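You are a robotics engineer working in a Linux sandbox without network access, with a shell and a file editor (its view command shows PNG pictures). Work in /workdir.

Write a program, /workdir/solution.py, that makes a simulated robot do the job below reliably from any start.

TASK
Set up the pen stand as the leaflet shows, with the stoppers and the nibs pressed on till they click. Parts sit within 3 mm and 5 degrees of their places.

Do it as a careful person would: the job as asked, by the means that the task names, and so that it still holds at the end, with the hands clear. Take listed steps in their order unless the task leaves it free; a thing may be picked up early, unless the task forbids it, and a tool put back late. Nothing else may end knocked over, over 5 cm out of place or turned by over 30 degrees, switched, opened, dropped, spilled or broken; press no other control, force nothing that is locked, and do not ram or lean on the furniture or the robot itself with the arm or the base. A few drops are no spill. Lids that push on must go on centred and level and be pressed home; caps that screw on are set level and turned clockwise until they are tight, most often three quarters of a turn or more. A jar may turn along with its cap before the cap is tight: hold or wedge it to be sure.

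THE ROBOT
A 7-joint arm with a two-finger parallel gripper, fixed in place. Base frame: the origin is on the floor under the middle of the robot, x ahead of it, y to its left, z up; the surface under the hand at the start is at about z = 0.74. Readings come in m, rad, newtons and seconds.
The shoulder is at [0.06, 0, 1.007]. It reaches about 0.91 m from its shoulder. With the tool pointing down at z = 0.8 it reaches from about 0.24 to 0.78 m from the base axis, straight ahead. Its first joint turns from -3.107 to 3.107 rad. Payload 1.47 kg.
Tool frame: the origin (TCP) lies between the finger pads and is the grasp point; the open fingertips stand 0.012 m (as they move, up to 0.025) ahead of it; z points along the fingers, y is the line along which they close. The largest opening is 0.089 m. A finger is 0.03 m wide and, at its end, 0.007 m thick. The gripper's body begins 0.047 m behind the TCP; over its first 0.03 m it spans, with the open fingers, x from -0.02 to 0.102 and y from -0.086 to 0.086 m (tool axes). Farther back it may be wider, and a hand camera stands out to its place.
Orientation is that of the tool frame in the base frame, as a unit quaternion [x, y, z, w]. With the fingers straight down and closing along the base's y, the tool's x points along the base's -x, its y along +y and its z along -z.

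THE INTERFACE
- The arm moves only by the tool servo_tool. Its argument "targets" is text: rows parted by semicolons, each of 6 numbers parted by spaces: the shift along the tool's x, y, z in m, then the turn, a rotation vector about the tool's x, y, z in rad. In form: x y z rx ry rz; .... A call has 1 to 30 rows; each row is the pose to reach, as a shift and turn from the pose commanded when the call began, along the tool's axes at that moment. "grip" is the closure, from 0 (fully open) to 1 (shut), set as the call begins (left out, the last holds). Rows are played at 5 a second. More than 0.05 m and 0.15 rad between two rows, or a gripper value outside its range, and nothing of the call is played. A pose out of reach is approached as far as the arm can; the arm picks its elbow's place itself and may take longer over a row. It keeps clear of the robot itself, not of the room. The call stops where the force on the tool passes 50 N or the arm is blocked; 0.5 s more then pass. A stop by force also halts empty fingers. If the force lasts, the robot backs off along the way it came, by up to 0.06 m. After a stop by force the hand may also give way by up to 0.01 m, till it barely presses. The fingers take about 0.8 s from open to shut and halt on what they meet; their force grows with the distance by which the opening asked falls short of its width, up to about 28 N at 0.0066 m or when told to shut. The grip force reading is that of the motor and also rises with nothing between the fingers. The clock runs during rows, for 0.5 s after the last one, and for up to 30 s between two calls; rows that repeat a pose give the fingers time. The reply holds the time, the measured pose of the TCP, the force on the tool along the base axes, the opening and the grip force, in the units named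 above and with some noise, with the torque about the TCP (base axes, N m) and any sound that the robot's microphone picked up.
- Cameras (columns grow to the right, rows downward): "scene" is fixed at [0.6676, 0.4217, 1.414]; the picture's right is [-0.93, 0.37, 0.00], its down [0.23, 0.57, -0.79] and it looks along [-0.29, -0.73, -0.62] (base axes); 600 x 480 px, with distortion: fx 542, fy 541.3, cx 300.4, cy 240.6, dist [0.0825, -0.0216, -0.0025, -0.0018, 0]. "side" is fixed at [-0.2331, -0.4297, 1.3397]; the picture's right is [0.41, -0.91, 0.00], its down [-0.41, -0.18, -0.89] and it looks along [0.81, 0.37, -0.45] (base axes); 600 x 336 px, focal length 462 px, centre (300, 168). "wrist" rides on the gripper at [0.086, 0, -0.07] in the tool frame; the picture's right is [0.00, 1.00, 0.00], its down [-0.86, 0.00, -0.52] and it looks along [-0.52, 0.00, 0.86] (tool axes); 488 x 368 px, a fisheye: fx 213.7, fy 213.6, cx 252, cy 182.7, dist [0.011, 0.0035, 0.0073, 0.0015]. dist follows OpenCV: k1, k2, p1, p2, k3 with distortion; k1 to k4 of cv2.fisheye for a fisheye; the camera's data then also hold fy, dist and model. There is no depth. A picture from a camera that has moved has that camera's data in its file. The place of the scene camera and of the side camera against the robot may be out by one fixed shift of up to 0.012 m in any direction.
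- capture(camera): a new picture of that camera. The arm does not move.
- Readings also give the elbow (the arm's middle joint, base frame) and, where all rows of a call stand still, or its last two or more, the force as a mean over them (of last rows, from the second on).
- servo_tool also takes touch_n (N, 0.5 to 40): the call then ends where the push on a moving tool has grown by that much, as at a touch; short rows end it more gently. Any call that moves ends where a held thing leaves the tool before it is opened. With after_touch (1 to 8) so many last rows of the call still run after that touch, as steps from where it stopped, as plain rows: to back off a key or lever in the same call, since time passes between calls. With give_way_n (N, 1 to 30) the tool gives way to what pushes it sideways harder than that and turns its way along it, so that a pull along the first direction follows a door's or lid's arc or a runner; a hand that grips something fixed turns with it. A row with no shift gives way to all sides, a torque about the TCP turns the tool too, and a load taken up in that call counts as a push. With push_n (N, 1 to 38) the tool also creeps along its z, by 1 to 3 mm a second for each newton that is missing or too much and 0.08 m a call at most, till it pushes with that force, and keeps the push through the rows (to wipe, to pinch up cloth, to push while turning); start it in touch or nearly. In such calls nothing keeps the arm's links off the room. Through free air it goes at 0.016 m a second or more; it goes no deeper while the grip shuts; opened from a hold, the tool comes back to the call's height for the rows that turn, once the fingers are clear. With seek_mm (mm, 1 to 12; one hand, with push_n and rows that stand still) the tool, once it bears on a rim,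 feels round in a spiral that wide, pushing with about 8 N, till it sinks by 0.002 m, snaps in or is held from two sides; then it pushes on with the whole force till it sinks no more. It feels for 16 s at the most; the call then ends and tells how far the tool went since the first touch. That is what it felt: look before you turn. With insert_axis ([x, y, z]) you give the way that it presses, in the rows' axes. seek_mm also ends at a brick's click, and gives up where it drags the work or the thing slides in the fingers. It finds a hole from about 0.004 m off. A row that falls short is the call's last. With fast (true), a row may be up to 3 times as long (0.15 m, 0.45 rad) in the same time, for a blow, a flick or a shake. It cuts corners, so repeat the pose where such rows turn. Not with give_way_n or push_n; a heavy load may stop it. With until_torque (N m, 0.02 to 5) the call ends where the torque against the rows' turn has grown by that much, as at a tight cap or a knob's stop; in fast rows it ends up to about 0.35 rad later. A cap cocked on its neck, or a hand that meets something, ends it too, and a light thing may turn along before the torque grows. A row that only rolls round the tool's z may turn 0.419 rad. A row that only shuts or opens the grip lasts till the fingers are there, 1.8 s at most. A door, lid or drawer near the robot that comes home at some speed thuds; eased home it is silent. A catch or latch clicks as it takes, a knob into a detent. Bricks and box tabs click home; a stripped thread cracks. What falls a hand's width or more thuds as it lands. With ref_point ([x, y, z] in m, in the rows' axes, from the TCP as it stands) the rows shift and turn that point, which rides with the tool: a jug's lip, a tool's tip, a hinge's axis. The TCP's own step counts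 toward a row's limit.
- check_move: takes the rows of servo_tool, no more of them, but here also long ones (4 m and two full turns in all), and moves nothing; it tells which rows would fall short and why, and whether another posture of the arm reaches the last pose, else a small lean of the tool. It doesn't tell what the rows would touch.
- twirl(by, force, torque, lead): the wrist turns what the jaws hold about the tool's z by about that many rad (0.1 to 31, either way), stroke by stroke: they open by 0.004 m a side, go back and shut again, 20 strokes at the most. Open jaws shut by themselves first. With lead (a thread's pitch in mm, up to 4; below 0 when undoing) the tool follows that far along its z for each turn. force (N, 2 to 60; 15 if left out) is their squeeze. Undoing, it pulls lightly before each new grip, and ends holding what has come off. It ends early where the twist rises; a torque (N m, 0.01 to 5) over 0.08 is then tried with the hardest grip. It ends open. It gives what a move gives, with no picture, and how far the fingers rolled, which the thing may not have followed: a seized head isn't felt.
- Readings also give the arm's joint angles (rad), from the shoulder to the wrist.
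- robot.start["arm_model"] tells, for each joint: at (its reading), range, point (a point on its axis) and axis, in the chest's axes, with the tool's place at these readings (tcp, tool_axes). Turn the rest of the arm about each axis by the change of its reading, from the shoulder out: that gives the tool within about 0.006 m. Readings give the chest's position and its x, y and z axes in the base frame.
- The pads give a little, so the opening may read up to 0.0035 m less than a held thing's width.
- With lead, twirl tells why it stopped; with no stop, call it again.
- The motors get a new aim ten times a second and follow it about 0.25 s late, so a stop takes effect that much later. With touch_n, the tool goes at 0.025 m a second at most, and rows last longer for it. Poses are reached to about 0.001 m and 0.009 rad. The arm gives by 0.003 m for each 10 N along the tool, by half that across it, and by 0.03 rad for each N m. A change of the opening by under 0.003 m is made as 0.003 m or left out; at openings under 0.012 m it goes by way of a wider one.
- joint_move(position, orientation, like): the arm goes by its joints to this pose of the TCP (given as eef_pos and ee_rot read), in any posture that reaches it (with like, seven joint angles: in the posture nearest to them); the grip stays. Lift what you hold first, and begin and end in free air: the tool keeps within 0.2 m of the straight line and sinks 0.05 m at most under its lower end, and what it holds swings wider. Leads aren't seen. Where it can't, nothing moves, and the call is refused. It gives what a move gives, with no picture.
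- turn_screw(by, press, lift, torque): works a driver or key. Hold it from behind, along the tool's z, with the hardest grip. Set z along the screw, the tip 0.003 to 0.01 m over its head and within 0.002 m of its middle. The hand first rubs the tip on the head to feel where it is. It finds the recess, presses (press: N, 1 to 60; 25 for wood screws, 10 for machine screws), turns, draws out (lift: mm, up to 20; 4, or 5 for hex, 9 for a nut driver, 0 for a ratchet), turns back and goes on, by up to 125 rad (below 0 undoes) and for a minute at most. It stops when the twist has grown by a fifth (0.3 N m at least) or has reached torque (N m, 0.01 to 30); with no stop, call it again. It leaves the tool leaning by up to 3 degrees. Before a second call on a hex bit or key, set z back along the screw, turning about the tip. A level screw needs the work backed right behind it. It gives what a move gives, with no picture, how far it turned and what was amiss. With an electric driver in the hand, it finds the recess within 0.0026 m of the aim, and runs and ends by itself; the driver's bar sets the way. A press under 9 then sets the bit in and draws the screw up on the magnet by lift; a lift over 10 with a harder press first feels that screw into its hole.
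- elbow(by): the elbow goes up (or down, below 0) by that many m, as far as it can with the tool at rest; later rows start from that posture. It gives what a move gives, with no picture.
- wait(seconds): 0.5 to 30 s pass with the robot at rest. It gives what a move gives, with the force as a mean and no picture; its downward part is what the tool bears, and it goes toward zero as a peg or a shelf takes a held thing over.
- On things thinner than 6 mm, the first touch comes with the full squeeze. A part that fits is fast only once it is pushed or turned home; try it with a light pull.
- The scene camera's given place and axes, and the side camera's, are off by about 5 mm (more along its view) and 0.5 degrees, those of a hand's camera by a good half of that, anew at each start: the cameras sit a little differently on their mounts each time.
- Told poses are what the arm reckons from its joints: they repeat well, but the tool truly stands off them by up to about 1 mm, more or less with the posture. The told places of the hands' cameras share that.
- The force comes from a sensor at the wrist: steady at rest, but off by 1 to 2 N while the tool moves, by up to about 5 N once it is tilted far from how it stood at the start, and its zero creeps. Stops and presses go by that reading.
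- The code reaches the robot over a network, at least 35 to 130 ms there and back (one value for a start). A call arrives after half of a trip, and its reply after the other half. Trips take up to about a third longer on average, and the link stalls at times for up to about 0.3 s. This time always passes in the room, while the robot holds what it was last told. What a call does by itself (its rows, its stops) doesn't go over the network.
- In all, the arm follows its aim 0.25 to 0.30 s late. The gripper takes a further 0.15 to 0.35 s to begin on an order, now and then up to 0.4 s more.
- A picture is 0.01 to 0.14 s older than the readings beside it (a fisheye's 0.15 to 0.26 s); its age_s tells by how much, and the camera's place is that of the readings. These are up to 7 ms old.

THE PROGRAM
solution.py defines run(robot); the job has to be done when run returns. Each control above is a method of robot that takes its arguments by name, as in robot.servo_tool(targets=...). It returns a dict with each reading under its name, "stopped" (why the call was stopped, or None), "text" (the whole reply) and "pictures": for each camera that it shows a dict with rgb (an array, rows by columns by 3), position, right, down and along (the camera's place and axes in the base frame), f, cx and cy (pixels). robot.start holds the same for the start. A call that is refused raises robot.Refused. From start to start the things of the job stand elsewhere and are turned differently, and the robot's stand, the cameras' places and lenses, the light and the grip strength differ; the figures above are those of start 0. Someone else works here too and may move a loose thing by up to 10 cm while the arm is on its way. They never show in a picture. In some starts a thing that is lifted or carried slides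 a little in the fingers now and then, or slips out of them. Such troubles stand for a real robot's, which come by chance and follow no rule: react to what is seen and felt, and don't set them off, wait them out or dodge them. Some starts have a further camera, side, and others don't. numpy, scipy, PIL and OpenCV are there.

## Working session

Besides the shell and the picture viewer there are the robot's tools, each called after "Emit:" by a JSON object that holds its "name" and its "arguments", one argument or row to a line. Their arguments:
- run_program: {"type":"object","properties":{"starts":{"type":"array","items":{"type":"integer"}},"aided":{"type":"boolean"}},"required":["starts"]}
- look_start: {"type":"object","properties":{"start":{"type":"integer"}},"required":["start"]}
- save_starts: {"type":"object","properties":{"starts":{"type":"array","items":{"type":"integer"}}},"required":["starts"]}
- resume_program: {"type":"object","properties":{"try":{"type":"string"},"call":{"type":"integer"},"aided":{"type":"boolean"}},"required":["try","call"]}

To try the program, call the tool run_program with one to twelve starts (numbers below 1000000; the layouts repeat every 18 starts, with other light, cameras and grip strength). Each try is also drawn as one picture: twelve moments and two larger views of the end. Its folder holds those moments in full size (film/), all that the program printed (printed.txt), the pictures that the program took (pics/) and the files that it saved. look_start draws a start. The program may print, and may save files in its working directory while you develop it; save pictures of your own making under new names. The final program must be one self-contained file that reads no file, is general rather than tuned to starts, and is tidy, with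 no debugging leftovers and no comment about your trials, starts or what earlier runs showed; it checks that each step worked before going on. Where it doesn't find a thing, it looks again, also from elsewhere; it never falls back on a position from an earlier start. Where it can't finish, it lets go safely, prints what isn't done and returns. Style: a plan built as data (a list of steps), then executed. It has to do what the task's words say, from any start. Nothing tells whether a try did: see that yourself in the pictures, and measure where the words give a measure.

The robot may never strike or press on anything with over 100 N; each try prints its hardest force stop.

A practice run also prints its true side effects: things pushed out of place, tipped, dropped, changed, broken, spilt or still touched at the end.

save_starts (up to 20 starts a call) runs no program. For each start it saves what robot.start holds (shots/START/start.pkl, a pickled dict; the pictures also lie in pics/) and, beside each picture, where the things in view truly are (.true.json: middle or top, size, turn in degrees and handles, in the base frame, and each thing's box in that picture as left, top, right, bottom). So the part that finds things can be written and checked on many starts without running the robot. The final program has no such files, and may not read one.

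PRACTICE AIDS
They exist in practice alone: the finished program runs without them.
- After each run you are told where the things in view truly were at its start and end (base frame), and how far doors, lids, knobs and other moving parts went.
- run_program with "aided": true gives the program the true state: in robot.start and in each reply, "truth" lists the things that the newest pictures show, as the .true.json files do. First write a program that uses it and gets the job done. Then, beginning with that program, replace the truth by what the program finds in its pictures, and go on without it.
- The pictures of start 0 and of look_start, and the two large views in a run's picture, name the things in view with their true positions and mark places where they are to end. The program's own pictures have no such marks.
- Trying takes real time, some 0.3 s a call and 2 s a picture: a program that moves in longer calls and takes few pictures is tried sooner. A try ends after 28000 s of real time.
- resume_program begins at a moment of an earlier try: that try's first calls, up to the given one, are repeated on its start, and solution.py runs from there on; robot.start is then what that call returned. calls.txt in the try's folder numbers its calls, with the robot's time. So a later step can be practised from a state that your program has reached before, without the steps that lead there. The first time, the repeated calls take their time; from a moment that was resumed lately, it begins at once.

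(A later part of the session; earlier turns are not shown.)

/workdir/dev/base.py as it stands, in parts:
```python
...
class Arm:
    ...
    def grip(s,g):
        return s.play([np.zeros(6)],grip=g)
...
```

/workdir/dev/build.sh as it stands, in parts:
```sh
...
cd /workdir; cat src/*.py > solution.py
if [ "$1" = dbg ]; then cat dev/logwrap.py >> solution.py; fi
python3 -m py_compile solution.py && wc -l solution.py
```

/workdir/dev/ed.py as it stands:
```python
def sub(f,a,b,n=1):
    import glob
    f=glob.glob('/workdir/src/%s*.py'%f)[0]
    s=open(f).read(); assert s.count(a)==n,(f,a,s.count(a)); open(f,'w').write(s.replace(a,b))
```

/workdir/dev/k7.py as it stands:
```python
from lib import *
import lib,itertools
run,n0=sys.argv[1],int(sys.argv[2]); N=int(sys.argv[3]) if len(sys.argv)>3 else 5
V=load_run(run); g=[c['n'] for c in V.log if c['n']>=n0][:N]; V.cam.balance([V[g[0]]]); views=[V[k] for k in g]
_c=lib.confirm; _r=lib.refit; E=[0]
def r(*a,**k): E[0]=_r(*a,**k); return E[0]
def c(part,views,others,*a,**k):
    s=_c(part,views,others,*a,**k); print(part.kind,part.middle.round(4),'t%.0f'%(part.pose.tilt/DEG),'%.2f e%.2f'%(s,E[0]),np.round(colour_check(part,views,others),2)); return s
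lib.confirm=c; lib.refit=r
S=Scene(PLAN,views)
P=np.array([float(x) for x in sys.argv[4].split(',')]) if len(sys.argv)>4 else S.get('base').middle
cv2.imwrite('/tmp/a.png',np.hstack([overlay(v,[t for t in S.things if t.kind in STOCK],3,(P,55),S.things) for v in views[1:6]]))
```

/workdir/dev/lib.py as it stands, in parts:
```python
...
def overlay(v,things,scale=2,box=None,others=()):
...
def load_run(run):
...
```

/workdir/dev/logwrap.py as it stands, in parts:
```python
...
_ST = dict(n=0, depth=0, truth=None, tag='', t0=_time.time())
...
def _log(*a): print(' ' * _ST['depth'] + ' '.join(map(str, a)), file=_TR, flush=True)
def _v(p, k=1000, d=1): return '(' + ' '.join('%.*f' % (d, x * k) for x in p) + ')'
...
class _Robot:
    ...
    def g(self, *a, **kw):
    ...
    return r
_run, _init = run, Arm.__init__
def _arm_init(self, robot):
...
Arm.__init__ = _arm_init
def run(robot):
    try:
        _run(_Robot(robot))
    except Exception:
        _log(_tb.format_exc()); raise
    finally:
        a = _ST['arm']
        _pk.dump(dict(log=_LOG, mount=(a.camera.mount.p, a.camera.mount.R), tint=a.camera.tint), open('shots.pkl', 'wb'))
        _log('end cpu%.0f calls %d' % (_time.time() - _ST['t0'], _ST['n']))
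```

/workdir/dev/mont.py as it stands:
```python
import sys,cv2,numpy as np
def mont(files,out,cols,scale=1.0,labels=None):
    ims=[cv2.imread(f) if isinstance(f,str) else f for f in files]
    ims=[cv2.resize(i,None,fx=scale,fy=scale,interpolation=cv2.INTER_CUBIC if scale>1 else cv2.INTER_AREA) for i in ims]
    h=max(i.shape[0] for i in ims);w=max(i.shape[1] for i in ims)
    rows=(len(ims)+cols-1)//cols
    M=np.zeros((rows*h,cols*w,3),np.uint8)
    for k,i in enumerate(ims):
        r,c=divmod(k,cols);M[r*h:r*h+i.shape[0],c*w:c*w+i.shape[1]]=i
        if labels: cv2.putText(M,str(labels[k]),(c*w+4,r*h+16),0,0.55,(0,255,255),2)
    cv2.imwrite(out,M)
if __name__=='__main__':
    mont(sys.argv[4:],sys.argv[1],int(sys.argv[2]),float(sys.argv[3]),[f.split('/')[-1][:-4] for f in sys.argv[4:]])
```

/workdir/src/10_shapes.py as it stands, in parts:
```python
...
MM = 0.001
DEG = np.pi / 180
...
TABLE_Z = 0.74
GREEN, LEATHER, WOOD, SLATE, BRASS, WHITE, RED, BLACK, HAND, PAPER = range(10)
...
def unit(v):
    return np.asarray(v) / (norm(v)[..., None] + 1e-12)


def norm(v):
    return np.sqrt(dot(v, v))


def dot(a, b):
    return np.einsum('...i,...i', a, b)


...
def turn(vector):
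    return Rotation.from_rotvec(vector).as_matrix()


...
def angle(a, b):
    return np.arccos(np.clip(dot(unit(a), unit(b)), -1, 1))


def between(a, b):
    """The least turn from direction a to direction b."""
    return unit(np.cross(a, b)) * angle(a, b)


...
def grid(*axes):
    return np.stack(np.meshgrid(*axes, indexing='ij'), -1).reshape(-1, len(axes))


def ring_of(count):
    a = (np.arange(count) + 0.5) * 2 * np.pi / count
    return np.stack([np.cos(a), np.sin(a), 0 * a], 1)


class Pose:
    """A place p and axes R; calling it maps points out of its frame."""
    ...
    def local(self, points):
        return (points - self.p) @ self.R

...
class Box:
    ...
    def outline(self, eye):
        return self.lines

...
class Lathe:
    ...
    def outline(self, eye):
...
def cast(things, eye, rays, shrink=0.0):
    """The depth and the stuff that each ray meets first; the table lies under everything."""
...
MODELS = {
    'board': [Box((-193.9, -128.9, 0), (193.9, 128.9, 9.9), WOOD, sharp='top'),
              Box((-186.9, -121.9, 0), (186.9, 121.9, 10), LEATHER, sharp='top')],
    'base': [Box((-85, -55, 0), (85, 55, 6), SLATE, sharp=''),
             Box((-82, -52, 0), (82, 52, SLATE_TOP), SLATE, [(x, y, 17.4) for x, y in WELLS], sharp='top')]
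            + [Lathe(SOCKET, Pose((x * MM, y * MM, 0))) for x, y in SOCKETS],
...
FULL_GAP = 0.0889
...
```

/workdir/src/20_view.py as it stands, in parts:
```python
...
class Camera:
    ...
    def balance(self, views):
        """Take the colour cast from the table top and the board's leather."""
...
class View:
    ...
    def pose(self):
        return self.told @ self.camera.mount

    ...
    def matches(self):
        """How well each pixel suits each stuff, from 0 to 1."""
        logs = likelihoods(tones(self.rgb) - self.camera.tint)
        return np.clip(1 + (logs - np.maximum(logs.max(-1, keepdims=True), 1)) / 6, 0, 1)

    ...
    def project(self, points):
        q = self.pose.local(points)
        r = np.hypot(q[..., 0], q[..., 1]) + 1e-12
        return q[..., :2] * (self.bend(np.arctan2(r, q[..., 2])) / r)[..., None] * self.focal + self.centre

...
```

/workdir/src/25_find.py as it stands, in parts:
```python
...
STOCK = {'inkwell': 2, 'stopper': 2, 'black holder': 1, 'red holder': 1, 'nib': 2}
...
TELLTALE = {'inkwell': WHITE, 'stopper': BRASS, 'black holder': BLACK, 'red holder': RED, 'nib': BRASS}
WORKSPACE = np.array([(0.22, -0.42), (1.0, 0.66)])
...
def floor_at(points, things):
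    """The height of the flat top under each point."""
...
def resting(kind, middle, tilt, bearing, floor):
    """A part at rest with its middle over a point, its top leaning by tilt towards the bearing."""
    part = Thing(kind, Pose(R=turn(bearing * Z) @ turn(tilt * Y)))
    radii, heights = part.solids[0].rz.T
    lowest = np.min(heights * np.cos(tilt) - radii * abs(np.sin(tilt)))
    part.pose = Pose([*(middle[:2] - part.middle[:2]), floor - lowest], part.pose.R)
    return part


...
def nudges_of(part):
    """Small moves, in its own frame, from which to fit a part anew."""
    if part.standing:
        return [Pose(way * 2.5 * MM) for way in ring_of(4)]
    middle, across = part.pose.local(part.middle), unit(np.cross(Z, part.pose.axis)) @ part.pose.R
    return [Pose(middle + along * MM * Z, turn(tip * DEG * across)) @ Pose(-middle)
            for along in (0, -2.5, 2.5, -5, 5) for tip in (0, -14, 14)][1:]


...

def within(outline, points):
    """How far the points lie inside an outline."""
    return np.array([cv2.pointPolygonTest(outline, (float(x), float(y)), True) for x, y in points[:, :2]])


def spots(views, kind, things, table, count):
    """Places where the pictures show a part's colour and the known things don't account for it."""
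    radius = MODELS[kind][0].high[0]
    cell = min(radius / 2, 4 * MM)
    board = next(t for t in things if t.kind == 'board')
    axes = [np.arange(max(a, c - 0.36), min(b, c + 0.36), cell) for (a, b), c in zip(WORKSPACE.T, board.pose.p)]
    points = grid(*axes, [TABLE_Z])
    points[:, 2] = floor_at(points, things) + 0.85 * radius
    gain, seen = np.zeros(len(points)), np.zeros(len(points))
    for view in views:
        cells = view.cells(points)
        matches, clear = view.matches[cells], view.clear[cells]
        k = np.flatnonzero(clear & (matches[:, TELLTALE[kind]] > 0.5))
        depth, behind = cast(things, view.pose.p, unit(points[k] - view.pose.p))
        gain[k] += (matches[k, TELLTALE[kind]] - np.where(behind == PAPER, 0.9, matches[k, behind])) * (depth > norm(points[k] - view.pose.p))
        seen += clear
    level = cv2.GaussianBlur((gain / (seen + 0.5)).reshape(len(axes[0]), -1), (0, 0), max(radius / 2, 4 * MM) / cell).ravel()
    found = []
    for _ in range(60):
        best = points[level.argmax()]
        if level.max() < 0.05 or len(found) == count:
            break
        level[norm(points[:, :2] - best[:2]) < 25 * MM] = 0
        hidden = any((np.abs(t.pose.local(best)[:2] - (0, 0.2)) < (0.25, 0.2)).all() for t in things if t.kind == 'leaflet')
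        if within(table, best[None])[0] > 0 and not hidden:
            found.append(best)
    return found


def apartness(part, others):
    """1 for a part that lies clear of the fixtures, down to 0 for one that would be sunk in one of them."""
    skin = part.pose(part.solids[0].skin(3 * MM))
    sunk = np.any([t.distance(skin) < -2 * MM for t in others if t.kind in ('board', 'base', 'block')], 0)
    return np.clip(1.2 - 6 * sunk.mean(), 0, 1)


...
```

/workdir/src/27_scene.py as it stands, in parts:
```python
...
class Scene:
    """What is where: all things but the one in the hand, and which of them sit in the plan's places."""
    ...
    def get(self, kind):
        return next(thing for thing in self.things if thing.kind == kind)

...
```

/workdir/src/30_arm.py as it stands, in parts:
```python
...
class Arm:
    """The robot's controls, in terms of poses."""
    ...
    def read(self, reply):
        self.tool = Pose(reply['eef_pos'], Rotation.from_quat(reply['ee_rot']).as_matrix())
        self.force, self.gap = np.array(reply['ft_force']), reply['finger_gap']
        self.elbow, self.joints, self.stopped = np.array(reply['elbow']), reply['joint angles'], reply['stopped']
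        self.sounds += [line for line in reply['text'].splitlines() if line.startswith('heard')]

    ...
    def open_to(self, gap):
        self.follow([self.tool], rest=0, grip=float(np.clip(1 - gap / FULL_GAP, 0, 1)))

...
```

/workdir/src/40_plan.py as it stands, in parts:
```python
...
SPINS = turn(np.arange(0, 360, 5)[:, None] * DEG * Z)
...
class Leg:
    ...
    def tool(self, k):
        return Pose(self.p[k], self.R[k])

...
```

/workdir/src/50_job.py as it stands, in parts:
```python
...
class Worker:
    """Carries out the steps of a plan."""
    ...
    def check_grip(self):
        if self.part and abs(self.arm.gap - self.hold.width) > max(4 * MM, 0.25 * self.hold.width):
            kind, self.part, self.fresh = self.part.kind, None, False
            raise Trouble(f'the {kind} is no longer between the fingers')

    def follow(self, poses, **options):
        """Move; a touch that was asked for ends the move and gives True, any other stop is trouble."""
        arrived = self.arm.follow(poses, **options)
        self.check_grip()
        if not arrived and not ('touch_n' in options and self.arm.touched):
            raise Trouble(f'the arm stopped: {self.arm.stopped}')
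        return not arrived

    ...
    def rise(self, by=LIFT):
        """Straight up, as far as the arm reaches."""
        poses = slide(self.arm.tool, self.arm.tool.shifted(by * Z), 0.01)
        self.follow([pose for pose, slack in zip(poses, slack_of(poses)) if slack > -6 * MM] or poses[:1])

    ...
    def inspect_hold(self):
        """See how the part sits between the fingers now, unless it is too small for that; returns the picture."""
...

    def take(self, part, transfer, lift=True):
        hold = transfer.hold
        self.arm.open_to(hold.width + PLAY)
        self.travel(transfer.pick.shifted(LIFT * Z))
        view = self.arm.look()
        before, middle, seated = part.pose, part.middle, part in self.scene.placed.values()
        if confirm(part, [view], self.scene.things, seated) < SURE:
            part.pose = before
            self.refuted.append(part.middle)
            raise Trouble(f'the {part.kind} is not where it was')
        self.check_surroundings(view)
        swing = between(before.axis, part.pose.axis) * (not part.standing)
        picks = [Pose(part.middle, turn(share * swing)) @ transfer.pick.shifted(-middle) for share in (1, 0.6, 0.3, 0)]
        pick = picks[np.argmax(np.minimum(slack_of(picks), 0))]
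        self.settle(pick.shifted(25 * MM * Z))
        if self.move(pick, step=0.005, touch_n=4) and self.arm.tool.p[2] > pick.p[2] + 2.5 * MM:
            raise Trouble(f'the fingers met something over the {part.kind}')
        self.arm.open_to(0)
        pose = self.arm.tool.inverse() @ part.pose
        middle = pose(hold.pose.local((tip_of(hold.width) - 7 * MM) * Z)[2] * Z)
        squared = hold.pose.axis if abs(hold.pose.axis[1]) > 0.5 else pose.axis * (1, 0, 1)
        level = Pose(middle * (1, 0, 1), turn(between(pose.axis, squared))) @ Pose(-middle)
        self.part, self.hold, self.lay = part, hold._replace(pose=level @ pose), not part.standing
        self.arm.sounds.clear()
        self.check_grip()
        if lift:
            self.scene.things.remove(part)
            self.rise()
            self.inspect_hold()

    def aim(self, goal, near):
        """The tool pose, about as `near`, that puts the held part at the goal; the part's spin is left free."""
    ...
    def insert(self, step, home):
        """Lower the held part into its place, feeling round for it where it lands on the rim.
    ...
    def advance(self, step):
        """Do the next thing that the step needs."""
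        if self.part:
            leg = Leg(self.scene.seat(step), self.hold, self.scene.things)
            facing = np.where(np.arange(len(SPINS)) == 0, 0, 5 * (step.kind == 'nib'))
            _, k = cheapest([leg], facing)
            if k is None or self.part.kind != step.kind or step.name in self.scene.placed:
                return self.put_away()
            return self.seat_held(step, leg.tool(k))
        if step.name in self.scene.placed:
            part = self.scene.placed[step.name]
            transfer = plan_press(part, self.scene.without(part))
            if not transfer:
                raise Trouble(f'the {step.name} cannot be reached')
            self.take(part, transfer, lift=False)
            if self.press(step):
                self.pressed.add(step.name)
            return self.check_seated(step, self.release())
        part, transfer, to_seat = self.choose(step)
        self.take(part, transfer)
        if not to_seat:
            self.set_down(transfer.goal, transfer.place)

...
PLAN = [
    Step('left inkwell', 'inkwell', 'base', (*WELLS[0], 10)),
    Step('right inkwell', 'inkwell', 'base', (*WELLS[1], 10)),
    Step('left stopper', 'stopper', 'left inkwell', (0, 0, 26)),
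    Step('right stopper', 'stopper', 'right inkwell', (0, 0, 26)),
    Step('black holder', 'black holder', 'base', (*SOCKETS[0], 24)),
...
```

View /tmp/a.png

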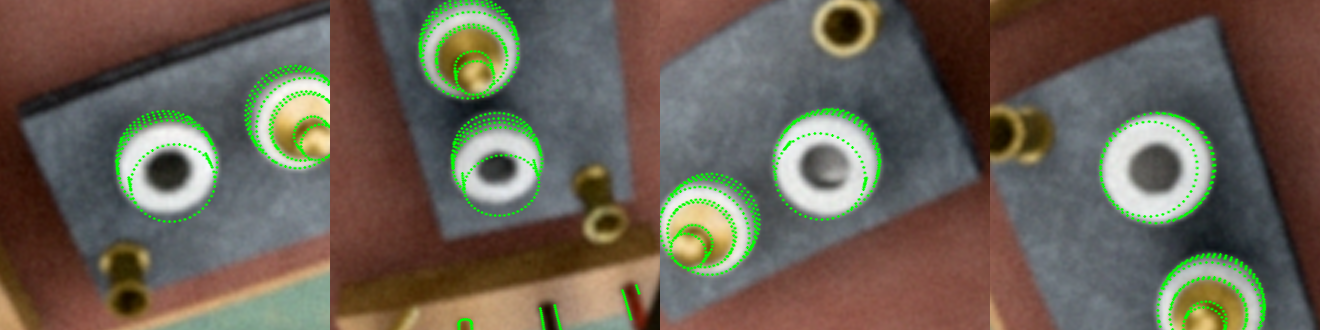

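```bash
cd /workdir && python3 - <<'E'
import sys; sys.path.insert(0,'dev')
from ed import sub
sub('27','sure > (0.27 if step.name in tried else 0.42)','sure > 0.27')
sub('27',', refuted=(), tried=()):',', refuted=()):')
sub('50',', self.refuted, self.tried)',', self.refuted)')
sub('50','self.tried, self.pressed, self.refuted = set(), set(), []','self.pressed, self.refuted = set(), []')
sub('50','''        self.tried.add(step.name)
''','')
E
cat > dev/k8.py <<'E'
from lib import *
rows=[]
for run,n0,P in (('020_start87',178,(.5,.096,.784)),('020_start79',285,(.564,.211,.784)),('018_start47',521,(.284,.244,.744))):
    V=load_run(run); g=[c['n'] for c in V.log if c['n']>=n0][:9]; V.cam.balance([V[g[0]]]); a=[];b=[]
    for n in g[1:]:
        v=V[n]; c=v.project(np.array(P)).astype(int); h=36
        crop=lambda im:cv2.resize(cv2.copyMakeBorder(im,h,h,h,h,0)[np.clip(c[1],0,368):,np.clip(c[0],0,488):][:2*h,:2*h],None,fx=3,fy=3,interpolation=cv2.INTER_CUBIC)
        a.append(crop(v.rgb[...,::-1].astype(np.uint8))); m=v.matches
        b.append(crop(np.dstack([m[...,GREEN],m[...,BRASS],m[...,WOOD]]).__mul__(255).astype(np.uint8)))
    rows+=[np.hstack(a),np.hstack(b)]
cv2.imwrite('/tmp/a.png',np.vstack(rows))
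E
python3 dev/k8.py
```

```text
(no output)
```

View /tmp/a.png

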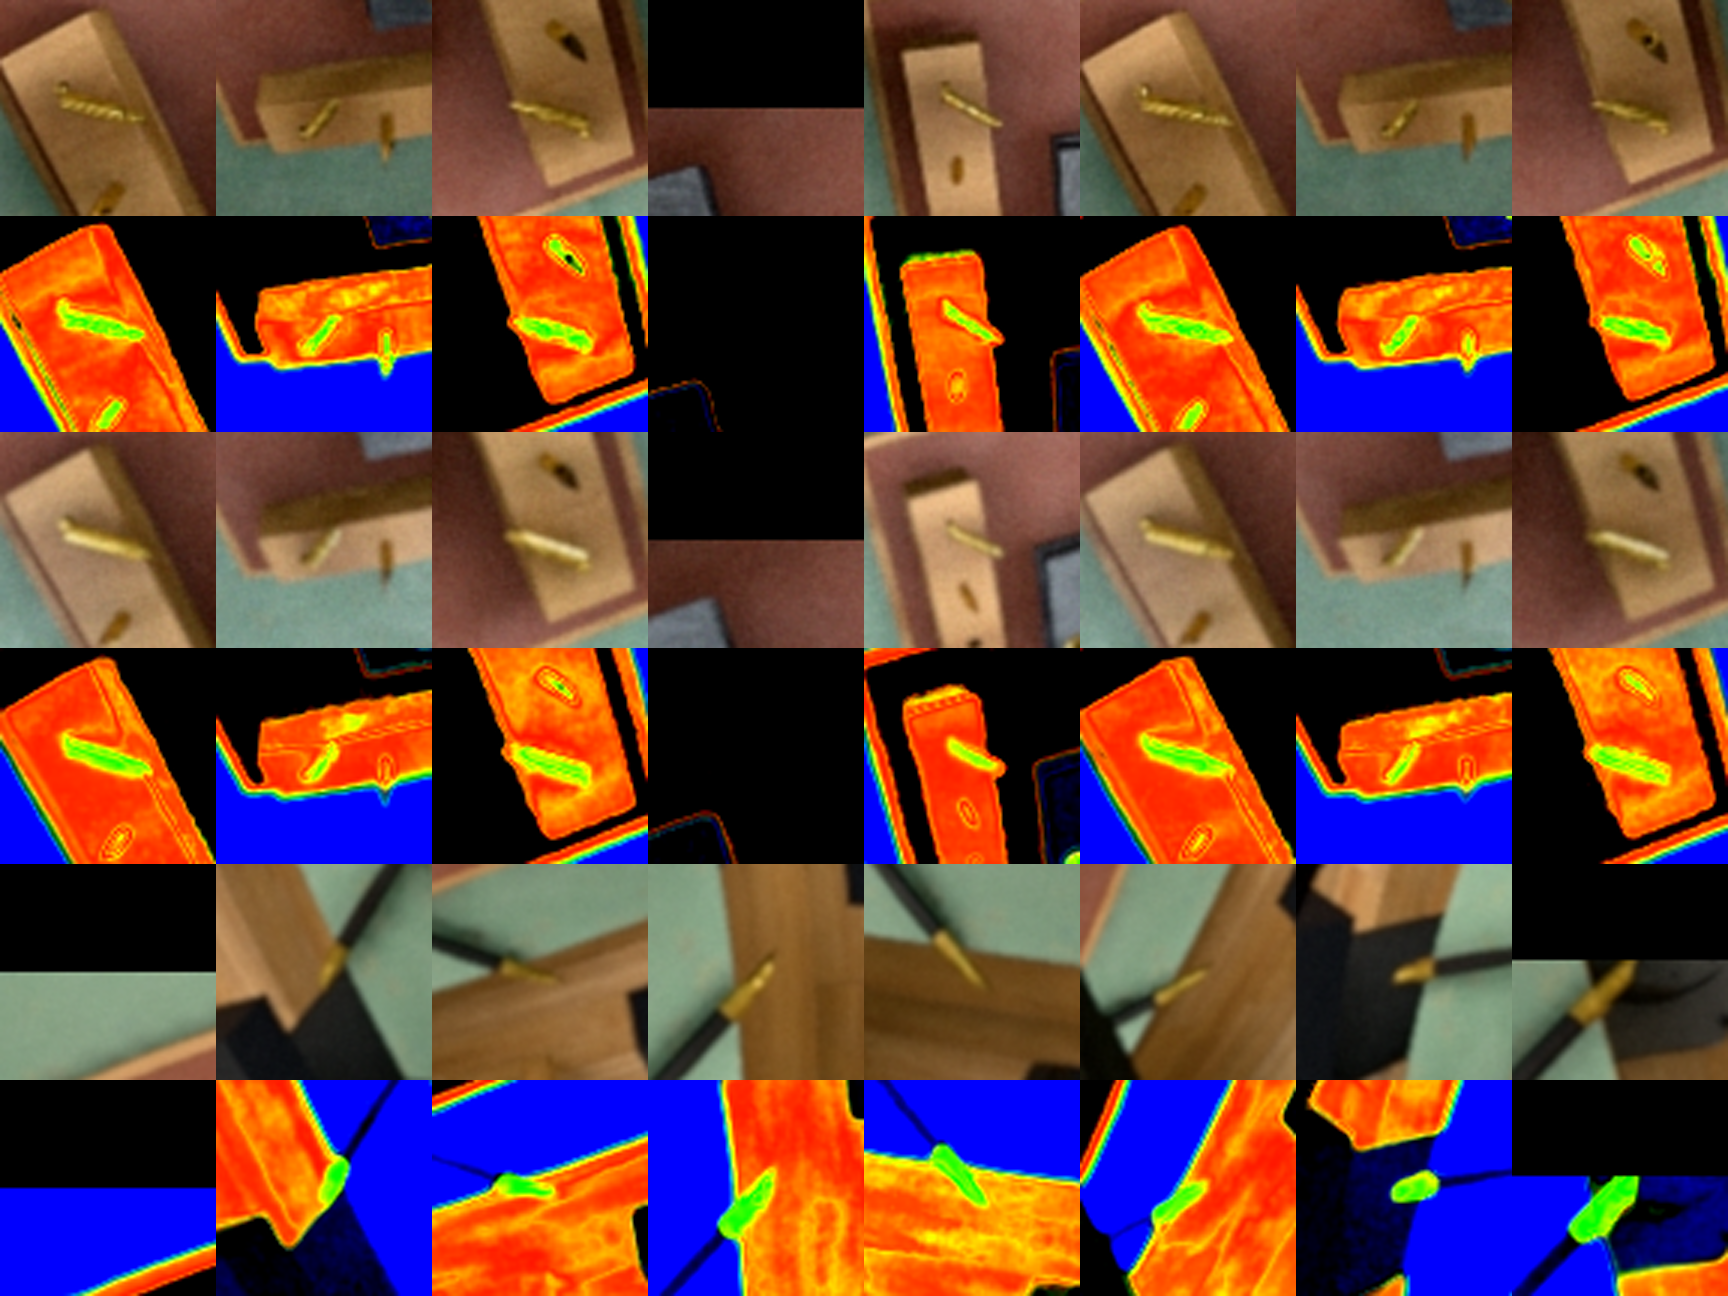

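```bash
cd /workdir && cat >> dev/k7.py <<'E'
E
sed -i 's/^lib.confirm=c; lib.refit=r/lib.confirm=c; lib.refit=r\n_m=lib.make_out\ndef m(kind,spot,*a):\n    s=_m(kind,spot,*a); print("  make_out",kind,spot.round(3),"%.2f"%s[0]); return s\nlib.make_out=m/' dev/k7.py; python3 dev/k7.py 020_start87 178 9 .5,.096,.784 | tail -12; python3 dev/k7.py 020_start79 285 9 .564,.211,.784 | tail -9
```

```text
nib [0.6315 0.0737 0.799 ] t0 0.15 e0.41 [  0.44  -0.47   0.54 455.  ]
nib [0.5827 0.0753 0.799 ] t0 0.08 e0.35 [  0.34  -0.52   0.41 541.  ]
nib [0.4834 0.0847 0.799 ] t0 0.13 e0.48 [  0.51  -0.44   0.37 543.  ]
nib [0.5317 0.0786 0.799 ] t0 0.61 e0.74 [  0.71  -0.1    0.98 529.  ]
nib [0.6463 0.4083 0.7492] t93 0.55 e0.81 [  0.68  -0.1    0.83 364.  ]
  make_out nib [0.648 0.408 0.753] 0.00
nib [0.6818 0.4094 0.7435] t76 0.01 e0.83 [ 0.63  0.37  0.02 23.  ]
  make_out nib [0.695 0.402 0.753] 0.00
nib [0.5751 0.4106 0.7437] t90 0.02 e0.74 [0.9  0.73 0.03 5.  ]
  make_out nib [0.579 0.413 0.753] 0.00
nib [0.4805 0.4188 0.7437] t90 0.13 e1.00 [ 1.    0.95  0.13 11.  ]
  make_out nib [0.48  0.419 0.753] 0.00
nib [0.6734 0.2931 0.9135] t1 0.11 e0.36 [   0.6    -0.26    0.51 1303.  ]
nib [0.6974 0.2159 0.799 ] t0 0.10 e0.41 [  0.36  -0.62   0.43 479.  ]
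nib [0.6482 0.2092 0.799 ] t0 0.10 e0.41 [  0.36  -0.58   0.39 517.  ]
nib [0.5503 0.1942 0.799 ] t0 0.06 e0.37 [  0.56  -0.38   0.22 537.  ]
nib [0.5993 0.2015 0.799 ] t0 0.38 e0.59 [  0.5   -0.43   0.92 526.  ]
nib [0.6835 0.5539 0.7436] t90 0.21 e0.96 [0.94 0.78 0.22 5.  ]
  make_out nib [0.697 0.553 0.753] 0.00
nib [0.5701 0.5378 0.7437] t90 0.17 e0.95 [ 1.    0.97  0.18 11.  ]
  make_out nib [0.567 0.539 0.753] 0.00Traceback (most recent call last):
  File "/workdir/dev/k7.py", line 16, in <module>
    cv2.imwrite('/tmp/a.png',np.hstack([overlay(v,[t for t in S.things if t.kind in STOCK],3,(P,55),S.things) for v in views[1:6]]))
                             ~~~~~~~~~^^^^^^^^^^^^^^^^^^^^^^^^^^^^^^^^^^^^^^^^^^^^^^^^^^^^^^^^^^^^^^^^^^^^^^^^^^^^^^^^^^^^^^^^^^^^^
    return _nx.concatenate(arrs, 1, dtype=dtype, casting=casting)
           ~~~~~~~~~~~~~~~^^^^^^^^^^^^^^^^^^^^^^^^^^^^^^^^^^^^^^^
ValueError: all the input array dimensions except for the concatenation axis must match exactly, but along dimension 0, the array at index 0 has size 330 and the array at index 3 has size 242
Traceback (most recent call last):
  File "/workdir/dev/k7.py", line 16, in <module>
    cv2.imwrite('/tmp/a.png',np.hstack([overlay(v,[t for t in S.things if t.kind in STOCK],3,(P,55),S.things) for v in views[1:6]]))
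                             ~~~~~~~~~^^^^^^^^^^^^^^^^^^^^^^^^^^^^^^^^^^^^^^^^^^^^^^^^^^^^^^^^^^^^^^^^^^^^^^^^^^^^^^^^^^^^^^^^^^^^^
ValueError: all the input array dimensions except for the concatenation axis must match exactly, but along dimension 0, the array at index 0 has size 330 and the array at index 3 has size 237
```

```bash
cd /workdir && python3 - <<'E'
import sys; sys.path.insert(0,'dev')
from ed import sub
sub('25','''        depth, behind = cast(things, view.pose.p, unit(points[k] - view.pose.p))
        gain[k] += (matches[k, TELLTALE[kind]] - np.where(behind == PAPER, 0.9, matches[k, behind])) * (depth > norm(points[k] - view.pose.p))
''','''        known = np.zeros(len(k))
        for way in np.vstack([0 * Z, ring_of(4)]):
            line = points[k] + 3 * MM * way - view.pose.p
            depth, behind = cast(things, view.pose.p, unit(line))
            known = np.maximum(known, np.where((behind == PAPER) | (depth < norm(line)), 0.9, matches[k, behind]))
        gain[k] += np.maximum(matches[k, TELLTALE[kind]] - known, 0)
''')
sub('27','self.table, count + 2)','self.table, count + 4)')
E
sed -i 's/^cv2.imwrite.*//' dev/k7.py;  python3 dev/k7.py 020_start87 178 9 | tail -6; python3 dev/k7.py 020_start79 285 9 | tail -5;python3 dev/k7.py 020_start79 172 8 | tail -5
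```

```text
nib [0.4834 0.0847 0.799 ] t0 0.13 e0.48 [  0.51  -0.44   0.37 543.  ]
nib [0.5317 0.0786 0.799 ] t0 0.61 e0.74 [  0.71  -0.1    0.98 529.  ]
nib [0.6464 0.4083 0.7492] t93 0.55 e0.81 [  0.68  -0.1    0.83 361.  ]
  make_out nib [0.649 0.408 0.753] 0.00
nib [0.498  0.096  0.7841] t90 0.67 e0.70 [  0.94   0.31   0.99 502.  ]
  make_out nib [0.497 0.092 0.783] 0.65
nib [0.6482 0.2092 0.799 ] t0 0.10 e0.41 [  0.36  -0.58   0.39 517.  ]
nib [0.5503 0.1942 0.799 ] t0 0.06 e0.37 [  0.56  -0.38   0.22 537.  ]
nib [0.5993 0.2015 0.799 ] t0 0.38 e0.59 [  0.5   -0.43   0.92 526.  ]
nib [0.6831 0.554  0.7437] t90 0.17 e0.94 [0.94 0.78 0.19 6.  ]
  make_out nib [0.695 0.553 0.753] 0.00
nib [0.5994 0.2021 0.799 ] t0 0.39 e0.56 [  0.55  -0.38   0.95 398.  ]
black holder [0.6488 0.2088 0.8204] t0 0.56 e0.64 [   0.76    0.31    1.   2125.  ]
red holder [0.698  0.216  0.8205] t0 0.61 e0.67 [   0.83    0.66    1.   1737.  ]
stopper [0.6086 0.5045 0.764 ] t0 0.78 e0.82 [   0.92    0.91    1.   1278.  ]
  make_out stopper [0.607 0.504 0.762] 0.75
```

```bash
cd /workdir && cat > dev/k9.py <<'E'
from lib import *
import lib
run,n0=sys.argv[1],int(sys.argv[2]); N=int(sys.argv[3])
V=load_run(run); g=[c['n'] for c in V.log if c['n']>=n0][:N]; V.cam.balance([V[g[0]]]); views=[V[k] for k in g]
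_g=cv2.GaussianBlur; ims=[]
class C:
    def __getattr__(s,n): return getattr(cv2,n)
    def GaussianBlur(s,a,*k):
        r=_g(a,*k)
        if a.ndim==2: ims.append(np.hstack([a,r])); print(r.max(),r.shape)
        return r
lib.cv2=C()
S=Scene(PLAN,views)
cv2.imwrite('/tmp/a.png',cv2.resize((ims[-1]*800).clip(0,255).astype(np.uint8),None,fx=2,fy=2))
print(S.table.reshape(-1,2).round(2).tolist(),S.get('leaflet').pose.p)
E
python3 dev/k9.py 020_start79 285 9
```

```text
0.5367808185123624 (379, 354)
[[1.090000033378601, 0.029999999329447746], [0.9300000071525574, 0.75], [0.4099999964237213, 0.75], [0.4000000059604645, 0.33000001311302185], [0.4000000059604645, 0.30000001192092896], [0.4099999964237213, -0.05000000074505806], [1.090000033378601, -0.05000000074505806]] [0.7906 0.4306 0.74  ]
```

View /tmp/a.png

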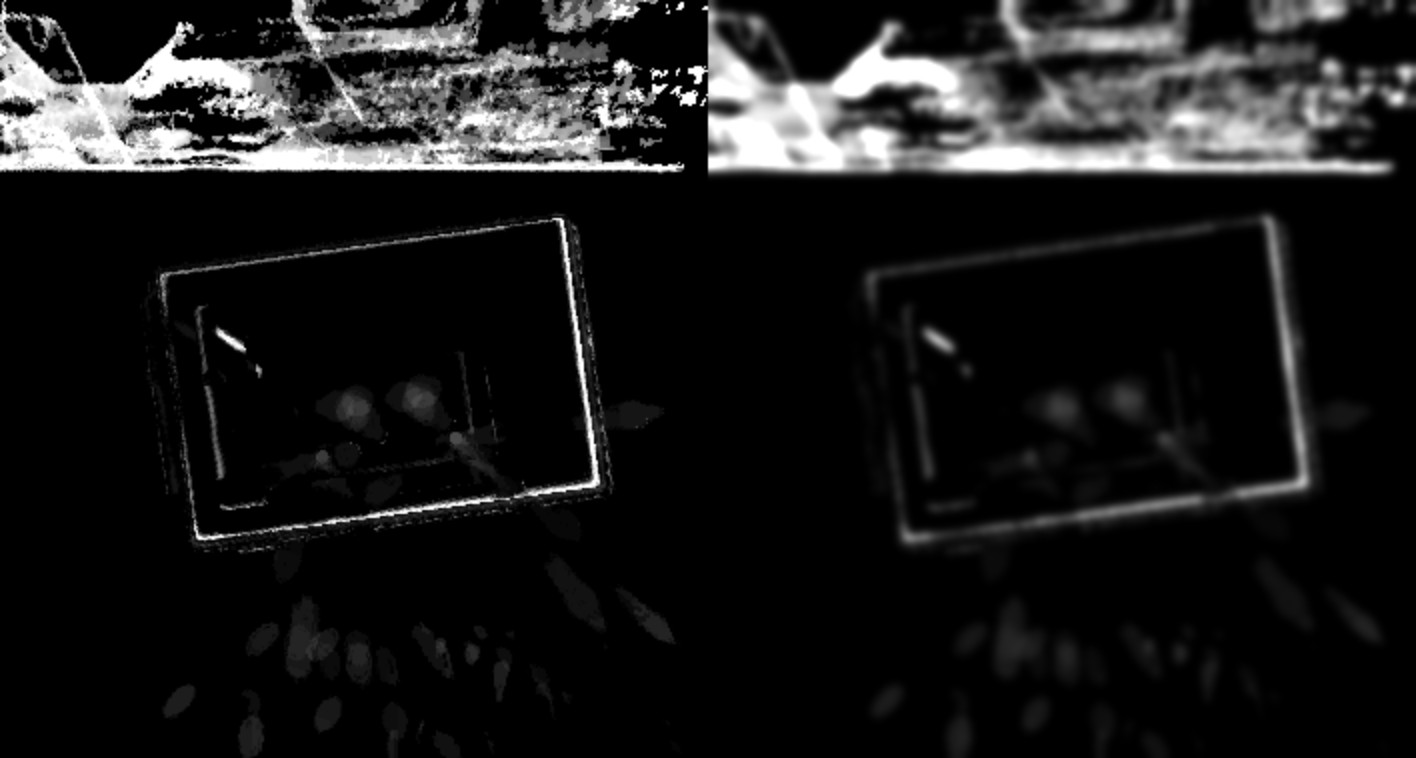

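```bash
cd /workdir && python3 - <<'E'
import sys,re; sys.path.insert(0,'dev')
from ed import sub
s=open('src/25_find.py').read()
a=s.index('def within('); b=s.index('def apartness(')
s=s[:a]+'''def within(outline, points):
    """How far the points lie inside a convex outline."""
    corners = outline.reshape(-1, 2)
    inward = unit(np.roll(corners, -1, 0) - corners) @ [(0, 1), (-1, 0)]
    return (points[:, :2] @ inward.T - dot(corners, inward)).min(1)


def spots(views, kind, things, table, count):
    """Places where the pictures show a part's colour and the known things don't account for it."""
    radius = MODELS[kind][0].high[0]
    cell = min(radius / 2, 4 * MM)
    board = next(t for t in things if t.kind == 'board')
    axes = [np.arange(max(a, c - 0.4), min(b, c + 0.4), cell) for (a, b), c in zip(WORKSPACE.T, board.pose.p)]
    points = grid(*axes, [TABLE_Z])
    points[:, 2] = floor_at(points, things) + 0.85 * radius
    possible = within(table, points) > 0
    for leaflet in (t for t in things if t.kind == 'leaflet'):
        possible &= (np.abs(leaflet.pose.local(points)[:, :2] - (0, 0.2)) > (0.22, 0.2)).any(1)
    gain, seen = np.zeros(len(points)), np.zeros(len(points))
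    for view in views:
        cells = view.cells(points)
        matches, clear = view.matches[cells], view.clear[cells]
        k = np.flatnonzero(possible & clear & (matches[:, TELLTALE[kind]] > 0.5))
        lines = points[k] + 3 * MM * ring_of(4)[:, None] - view.pose.p
        depth, behind = (a.reshape(4, -1) for a in cast(things, view.pose.p, unit(lines).reshape(-1, 3)))
        known = np.where((behind == PAPER) | (depth < norm(lines)), 0.9, matches[k, behind]).max(0)
        gain[k] += np.maximum(matches[k, TELLTALE[kind]] - known, 0) * np.where(np.ptp(behind, axis=0), 0.4, 1)
        seen += clear
    level = gaussian_filter((gain / (seen + 0.5)).reshape(len(axes[0]), -1), max(radius / 2, 4 * MM) / cell).ravel()
    found = []
    while level.max() > 0.04 and len(found) < count:
        found.append(points[level.argmax()])
        level[norm(points[:, :2] - found[-1][:2]) < 25 * MM] = 0
    return found


'''+s[b:]
open('src/25_find.py','w').write(s)
E
python3 - <<'E'
import sys; sys.path.insert(0,'/workdir/dev')
from lib import *
h=cv2.convexHull(np.float32([(0,0),(1,0),(1,1),(0,1),(.5,.5)])); print(within(h,np.array([(.5,.4,0),(1.2,.5,0),(.1,.9,0)])))
E
python3 dev/k7.py 020_start87 178 9 | tail -3; python3 dev/k7.py 020_start79 285 9 | tail -3;python3 dev/k7.py 020_start79 172 8 | tail -5; ls dev/scenes | head -3; cat dev/f1.py | head -30
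```

```text
[ 0.4 -0.2  0.1]
nib [0.5317 0.0786 0.799 ] t0 0.61 e0.74 [  0.71  -0.1    0.98 529.  ]
nib [0.498  0.096  0.7841] t90 0.66 e0.69 [  0.94   0.31   0.99 502.  ]
  make_out nib [0.497 0.092 0.783] 0.64
  make_out nib [0.634 0.547 0.753] 0.00
nib [0.4937 0.5267 0.7437] t90 0.12 e0.94 [1.   0.94 0.13 5.  ]
  make_out nib [0.486 0.526 0.753] 0.00
  make_out nib [0.657 0.549 0.753] 0.00
nib [0.6227 0.5456 0.7439] t90 0.30 e0.97 [ 0.91  0.73  0.32 18.  ]
  make_out nib [0.63  0.545 0.753] 0.00
nib [0.4976 0.5284 0.7439] t90 0.21 e0.92 [ 1.    0.84  0.23 11.  ]
  make_out nib [0.497 0.528 0.753] 0.00
0.pkl
1.pkl
10.pkl
from lib import *
import time
def big(V):
    V[0].camera.balance(V)
    xs,ys=(np.arange(a,b,0.025) for a,b in WORKSPACE.T)
    P=grid(xs,ys,np.arange(0,180,15)*DEG)
    board=search_face(V,'board',P,TABLE_Z)
    near=P[norm(P[:,:2]-board.pose.p[:2])<0.3]
    base=search_face(V,'base',near,0.75); block=search_face(V,'block',near,0.75)
    g=grid(np.arange(0,360,10)*DEG,np.arange(0.16,0.45,0.03),np.arange(-.18,.19,.04))
    c,s=np.cos(g[:,0]),np.sin(g[:,0]); L=np.stack([board.pose.p[0]-s*g[:,1]+c*g[:,2],board.pose.p[1]+c*g[:,1]+s*g[:,2],g[:,0]],1)
    leaf=search_face(V,'leaflet',L,TABLE_Z)
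    b2=Thing('base',base.pose@Pose(R=turn(np.pi*Z))); base=max((base,b2),key=lambda b:colour_check(b,V,[board,block])[0])
    fit(V,[board,base],[FLAT]*2,[block],reaches=(8,5,3,2),mount_sigma=[.004]*3+[.008]*3)
    refit(block,V,[board,base],FLAT,NUDGES)
    q=fit(V,[board,base,block],[FLAT,NEARLY_FLAT,FLAT],reaches=(2,1.5,1.5),mount_sigma=[.002]*3+[.004]*3)
    q+=[refit(leaf,V,[board,base,block],FLAT,NUDGES)]
    return [board,base,block,leaf],q
if __name__=='__main__':
  for run in sys.argv[1:]:
    V,x=load_views(run); V=[v for v in V if v.tag in('first','cal')]; t0=time.time()
    T,q=big(V); t1=time.time(); tr={}
    for v in V:
        for t in truth_things(v.truth): tr[t.kind,tuple(np.round(np.array(t.truth['centre'])/0.012))]=t
    tr=list(tr.values()); out=''
    for t,e in zip(T,q):
        u=[u for u in tr if u.kind==t.kind][0]; a=wrap(heading(t.pose.R[:,0])-heading(u.pose.R[:,0])); a=wrap(2*a)/2 if t.kind in('board','block') else a
        out+=' %s %.0f/%.1f e%.2f'%(t.kind[:3],norm((t.pose.p-u.pose.p)[:2])*1000,a/DEG,e)
    table=table_top(V); out+=' |'
    T+=[Thing(u.kind,u.pose) for u in tr if u.kind in RACK]
```

```bash
cd /workdir && python3 - <<'E'
import sys,re; sys.path.insert(0,'dev')
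from ed import sub
sub('25','''        lines = points[k] + 3 * MM * ring_of(4)[:, None] - view.pose.p
        depth, behind = (a.reshape(4, -1) for a in cast(things, view.pose.p, unit(lines).reshape(-1, 3)))
        known = np.where((behind == PAPER) | (depth < norm(lines)), 0.9, matches[k, behind]).max(0)
        gain[k] += np.maximum(matches[k, TELLTALE[kind]] - known, 0) * np.where(np.ptp(behind, axis=0), 0.4, 1)
''','''        lines = points[k] - view.pose.p
        depth, behind = cast(things, view.pose.p, unit(lines))
        known = np.where(behind == PAPER, 0.9, np.maximum(matches[k, behind], matches[k, WOOD]))
        gain[k] += np.maximum(matches[k, TELLTALE[kind]] - known, 0) * (depth > norm(lines))
''')
sub('25','level.max() > 0.04','level.max() > 0.03')
E
python3 dev/k7.py 020_start87 178 9 | tail -3; python3 dev/k7.py 020_start79 285 9 | tail -3;python3 dev/k7.py 020_start79 172 8 | tail -5; python3 dev/k7.py 019_start55 357 5 | tail -4;python3 dev/k7.py 018_start45 305 5 | tail -4
```

```text
  make_out nib [0.583 0.411 0.753] 0.00
nib [0.498  0.096  0.7841] t89 0.68 e0.71 [  0.94   0.31   0.99 501.  ]
  make_out nib [0.499 0.094 0.783] 0.65
  make_out nib [0.748 0.178 0.753] 0.07
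nib [0.7037 0.5129 0.7438] t90 0.28 e0.86 [1.   0.96 0.32 3.  ]
  make_out nib [0.705 0.515 0.753] 0.00
  make_out nib [0.49  0.526 0.753] 0.00
nib [0.564  0.2073 0.7832] t77 0.43 e0.56 [  0.85   0.15   0.85 505.  ]
  make_out nib [0.558 0.201 0.783] 0.30
nib [0.7023 0.5266 0.7438] t90 0.17 e0.99 [0.94 0.82 0.18 8.  ]
  make_out nib [0.703 0.526 0.753] 0.00
nib [0.729  0.3685 0.7441] t90 0.34 e0.79 [0.84 0.65 0.47 8.  ]
  make_out nib [0.741 0.363 0.753] 0.00
nib [0.5161 0.3681 0.7448] t89 0.16 e0.90 [0.98 0.91 0.17 6.  ]
  make_out nib [0.522 0.367 0.753] 0.00
nib [ 0.5504 -0.0023  0.799 ] t0 0.07 e0.35 [  0.39  -0.57   0.33 252.  ]
nib [ 0.6039 -0.0014  0.799 ] t0 0.03 e0.24 [  0.44  -0.53   0.17 238.  ]
nib [0.7713 0.1026 0.745 ] t89 0.66 e0.69 [  0.93   0.72   0.99 321.  ]
  make_out nib [0.775 0.111 0.743] 0.64
```

```bash
cd /workdir && python3 - <<'E'
import sys,re; sys.path.insert(0,'dev')
from ed import sub
sub('25','''    middle, across = part.pose.local(part.middle), unit(np.cross(Z, part.pose.axis)) @ part.pose.R
    return [Pose(middle + along * MM * Z, turn(tip * DEG * across)) @ Pose(-middle)
            for along in (0, -2.5, 2.5, -5, 5) for tip in (0, -14, 14)][1:]
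''','''    middle, up = part.pose.local(part.middle), Z @ part.pose.R
    if part.kind == 'nib':
        turns = [turn(swing * DEG * up) @ spin for swing in (0, 180) for spin in SPINS[::18]]
    else:
        tips = (0, -4, 4) if 'holder' in part.kind else (0, -14, 14)
        turns = [turn(tip * DEG * unit(np.cross(up, Z))) for tip in tips]
    return [Pose(middle + along * MM * Z, R) @ Pose(-middle) for along in (0, -2.5, 2.5, -5, 5) for R in turns][1:]
''')
sub('25','turn(bearing * Z) @ turn(tilt * Y)))','turn(bearing * Z) @ turn(tilt * Y) @ turn(90 * DEG * Z)))')
sub('25','''    possible = within(table, points) > 0
''','''    possible = within(table, points) > 0
    weights = np.where(np.abs((np.abs(board.pose.local(points)) - board.solids[0].high)[:, :2].max(1)) < 7 * MM, 0.3, 1)
''')
sub('25','(gain / (seen + 0.5))','(weights * gain / (seen + 0.5))')
sub('50','''        swing = between(before.axis, part.pose.axis) * (not part.standing)
''','''        if angle(before.axis, part.pose.axis) > 25 * DEG:
            return False
        swing = between(before.axis, part.pose.axis) * (not part.standing)
''')
sub('50','''    def take(self, part, transfer, lift=True):
''','''    def take(self, part, transfer, lift=True):
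        """Grip a part. Gives False, with nothing done, if the close look shows that it needs another grip."""
''')
sub('50','''            self.rise()
            self.inspect_hold()
''','''            self.rise()
            self.inspect_hold()
        return True
''')
sub('50','''        self.take(part, transfer)
        if not to_seat:
''','''        if self.take(part, transfer) and not to_seat:
''')
s=open('dev/logwrap.py').read()
s=s.replace("_run, _init = run, Arm.__init__","""DROPS = []
import os as _os
_follow = Worker.follow
def _drop_follow(self, poses, **o):
    if self.part and _ST['tag'] in ('line_up', 'set_down') and len(poses) > 7 and not o and _ST['drops'] and _ST['drops'][0] in self.part.kind:
        if _ST['rng'].random() < 0.6 or _ST.get('skipped'):
            _ST['drops'].pop(0); _ST['skipped'] = False
            k = int(_ST['rng'].integers(1, len(poses) - 3))
            self.arm.follow(poses[:k], rest=0)
            _log('INJECTED DROP', self.part.kind, _v(self.arm.tool.p))
            self.arm.follow(poses[k:k + 4], rest=0, grip=float(1 - (self.hold.width + 0.012) / FULL_GAP))
            self.arm.open_to(0)
            self.check_grip()
        _ST['skipped'] = True
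    return _follow(self, poses, **o)
Worker.follow = _drop_follow
_run, _init = run, Arm.__init__""")
s=s.replace("""def run(robot):
    try:""","""def run(robot):
    _ST['rng'] = np.random.default_rng(int(robot.start['pictures']['wrist']['rgb'].sum())); _ST['drops'] = list(DROPS); _log(_os.getcwd())
    try:""")
open('dev/logwrap.py','w').write(s)
E
cat dev/build.sh; python3 dev/k7.py 020_start87 178 9 | tail -3; python3 dev/k7.py 020_start79 285 9 | tail -3;python3 dev/k7.py 020_start79 172 8 | tail -3; python3 dev/k7.py 019_start55 357 5 | tail -4;python3 dev/k7.py 018_start45 305 5 | tail -2
```

```text
#!/bin/bash
cd /workdir; cat src/*.py > solution.py
if [ "$1" = dbg ]; then cat dev/logwrap.py >> solution.py; fi
python3 -m py_compile solution.py && wc -l solution.py
nib [0.5317 0.0786 0.799 ] t0 0.61 e0.74 [  0.71  -0.1    0.98 529.  ]
nib [0.4921 0.0867 0.7819] t92 0.64 e0.68 [  0.93   0.31   0.98 502.  ]
  make_out nib [0.499 0.094 0.783] 0.62
  make_out nib [0.469 0.534 0.743] 0.00
  make_out nib [0.619 0.555 0.743] 0.00
  make_out nib [0.537 0.543 0.743] 0.00
nib [0.6875 0.5548 0.7438] t90 0.27 e0.82 [ 0.84  0.73  0.36 15.  ]
  make_out nib [0.697 0.551 0.753] 0.00
  make_out nib [0.497 0.539 0.743] 0.00
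nib [0.5454 0.0283 0.799 ] t0 0.07 e0.40 [  0.42  -0.55   0.28 259.  ]
nib [0.5945 0.0297 0.799 ] t0 0.05 e0.40 [  0.41  -0.57   0.19 236.  ]
nib [0.6873 0.2083 0.7786] t89 0.81 e0.84 [  0.97   0.91   0.98 506.  ]
  make_out nib [0.68  0.213 0.777] 0.80
nib [0.7712 0.1061 0.7439] t89 0.71 e0.80 [  0.86   0.58   0.95 364.  ]
  make_out nib [0.775 0.111 0.743] 0.66
```

```bash
cd /workdir && cat >> dev/k7.py <<'E'
if len(sys.argv)>4:
    ims=[overlay(v,[t for t in S.things if t.kind in STOCK and norm(t.middle-P)<.05],5,(P,30),S.things) for v in views[1:]]
    cv2.imwrite('/tmp/b.png',np.hstack([i for i in ims if i.shape[:2]==(300,300)][:6]))
E
python3 dev/k7.py 020_start87 178 9 .5,.096,.784 | tail -1; python3 dev/k9.py 020_start79 285 9; python3 -c "
import cv2,numpy as np
a,b=cv2.imread('/tmp/a.png'),cv2.imread('/tmp/b.png'); a=cv2.resize(a,None,fx=.6,fy=.6); w=max(a.shape[1],b.shape[1]); p=lambda i:cv2.copyMakeBorder(i,0,0,0,w-i.shape[1],0); cv2.imwrite('/tmp/a.png',np.vstack([p(a),p(b)]))"
```

```text
  make_out nib [0.499 0.094 0.783] 0.62Traceback (most recent call last):
  File "/workdir/dev/k9.py", line 14, in <module>
    cv2.imwrite('/tmp/a.png',cv2.resize((ims[-1]*800).clip(0,255).astype(np.uint8),None,fx=2,fy=2))
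                                         ~~~^^^^
IndexError: list index out of range
```

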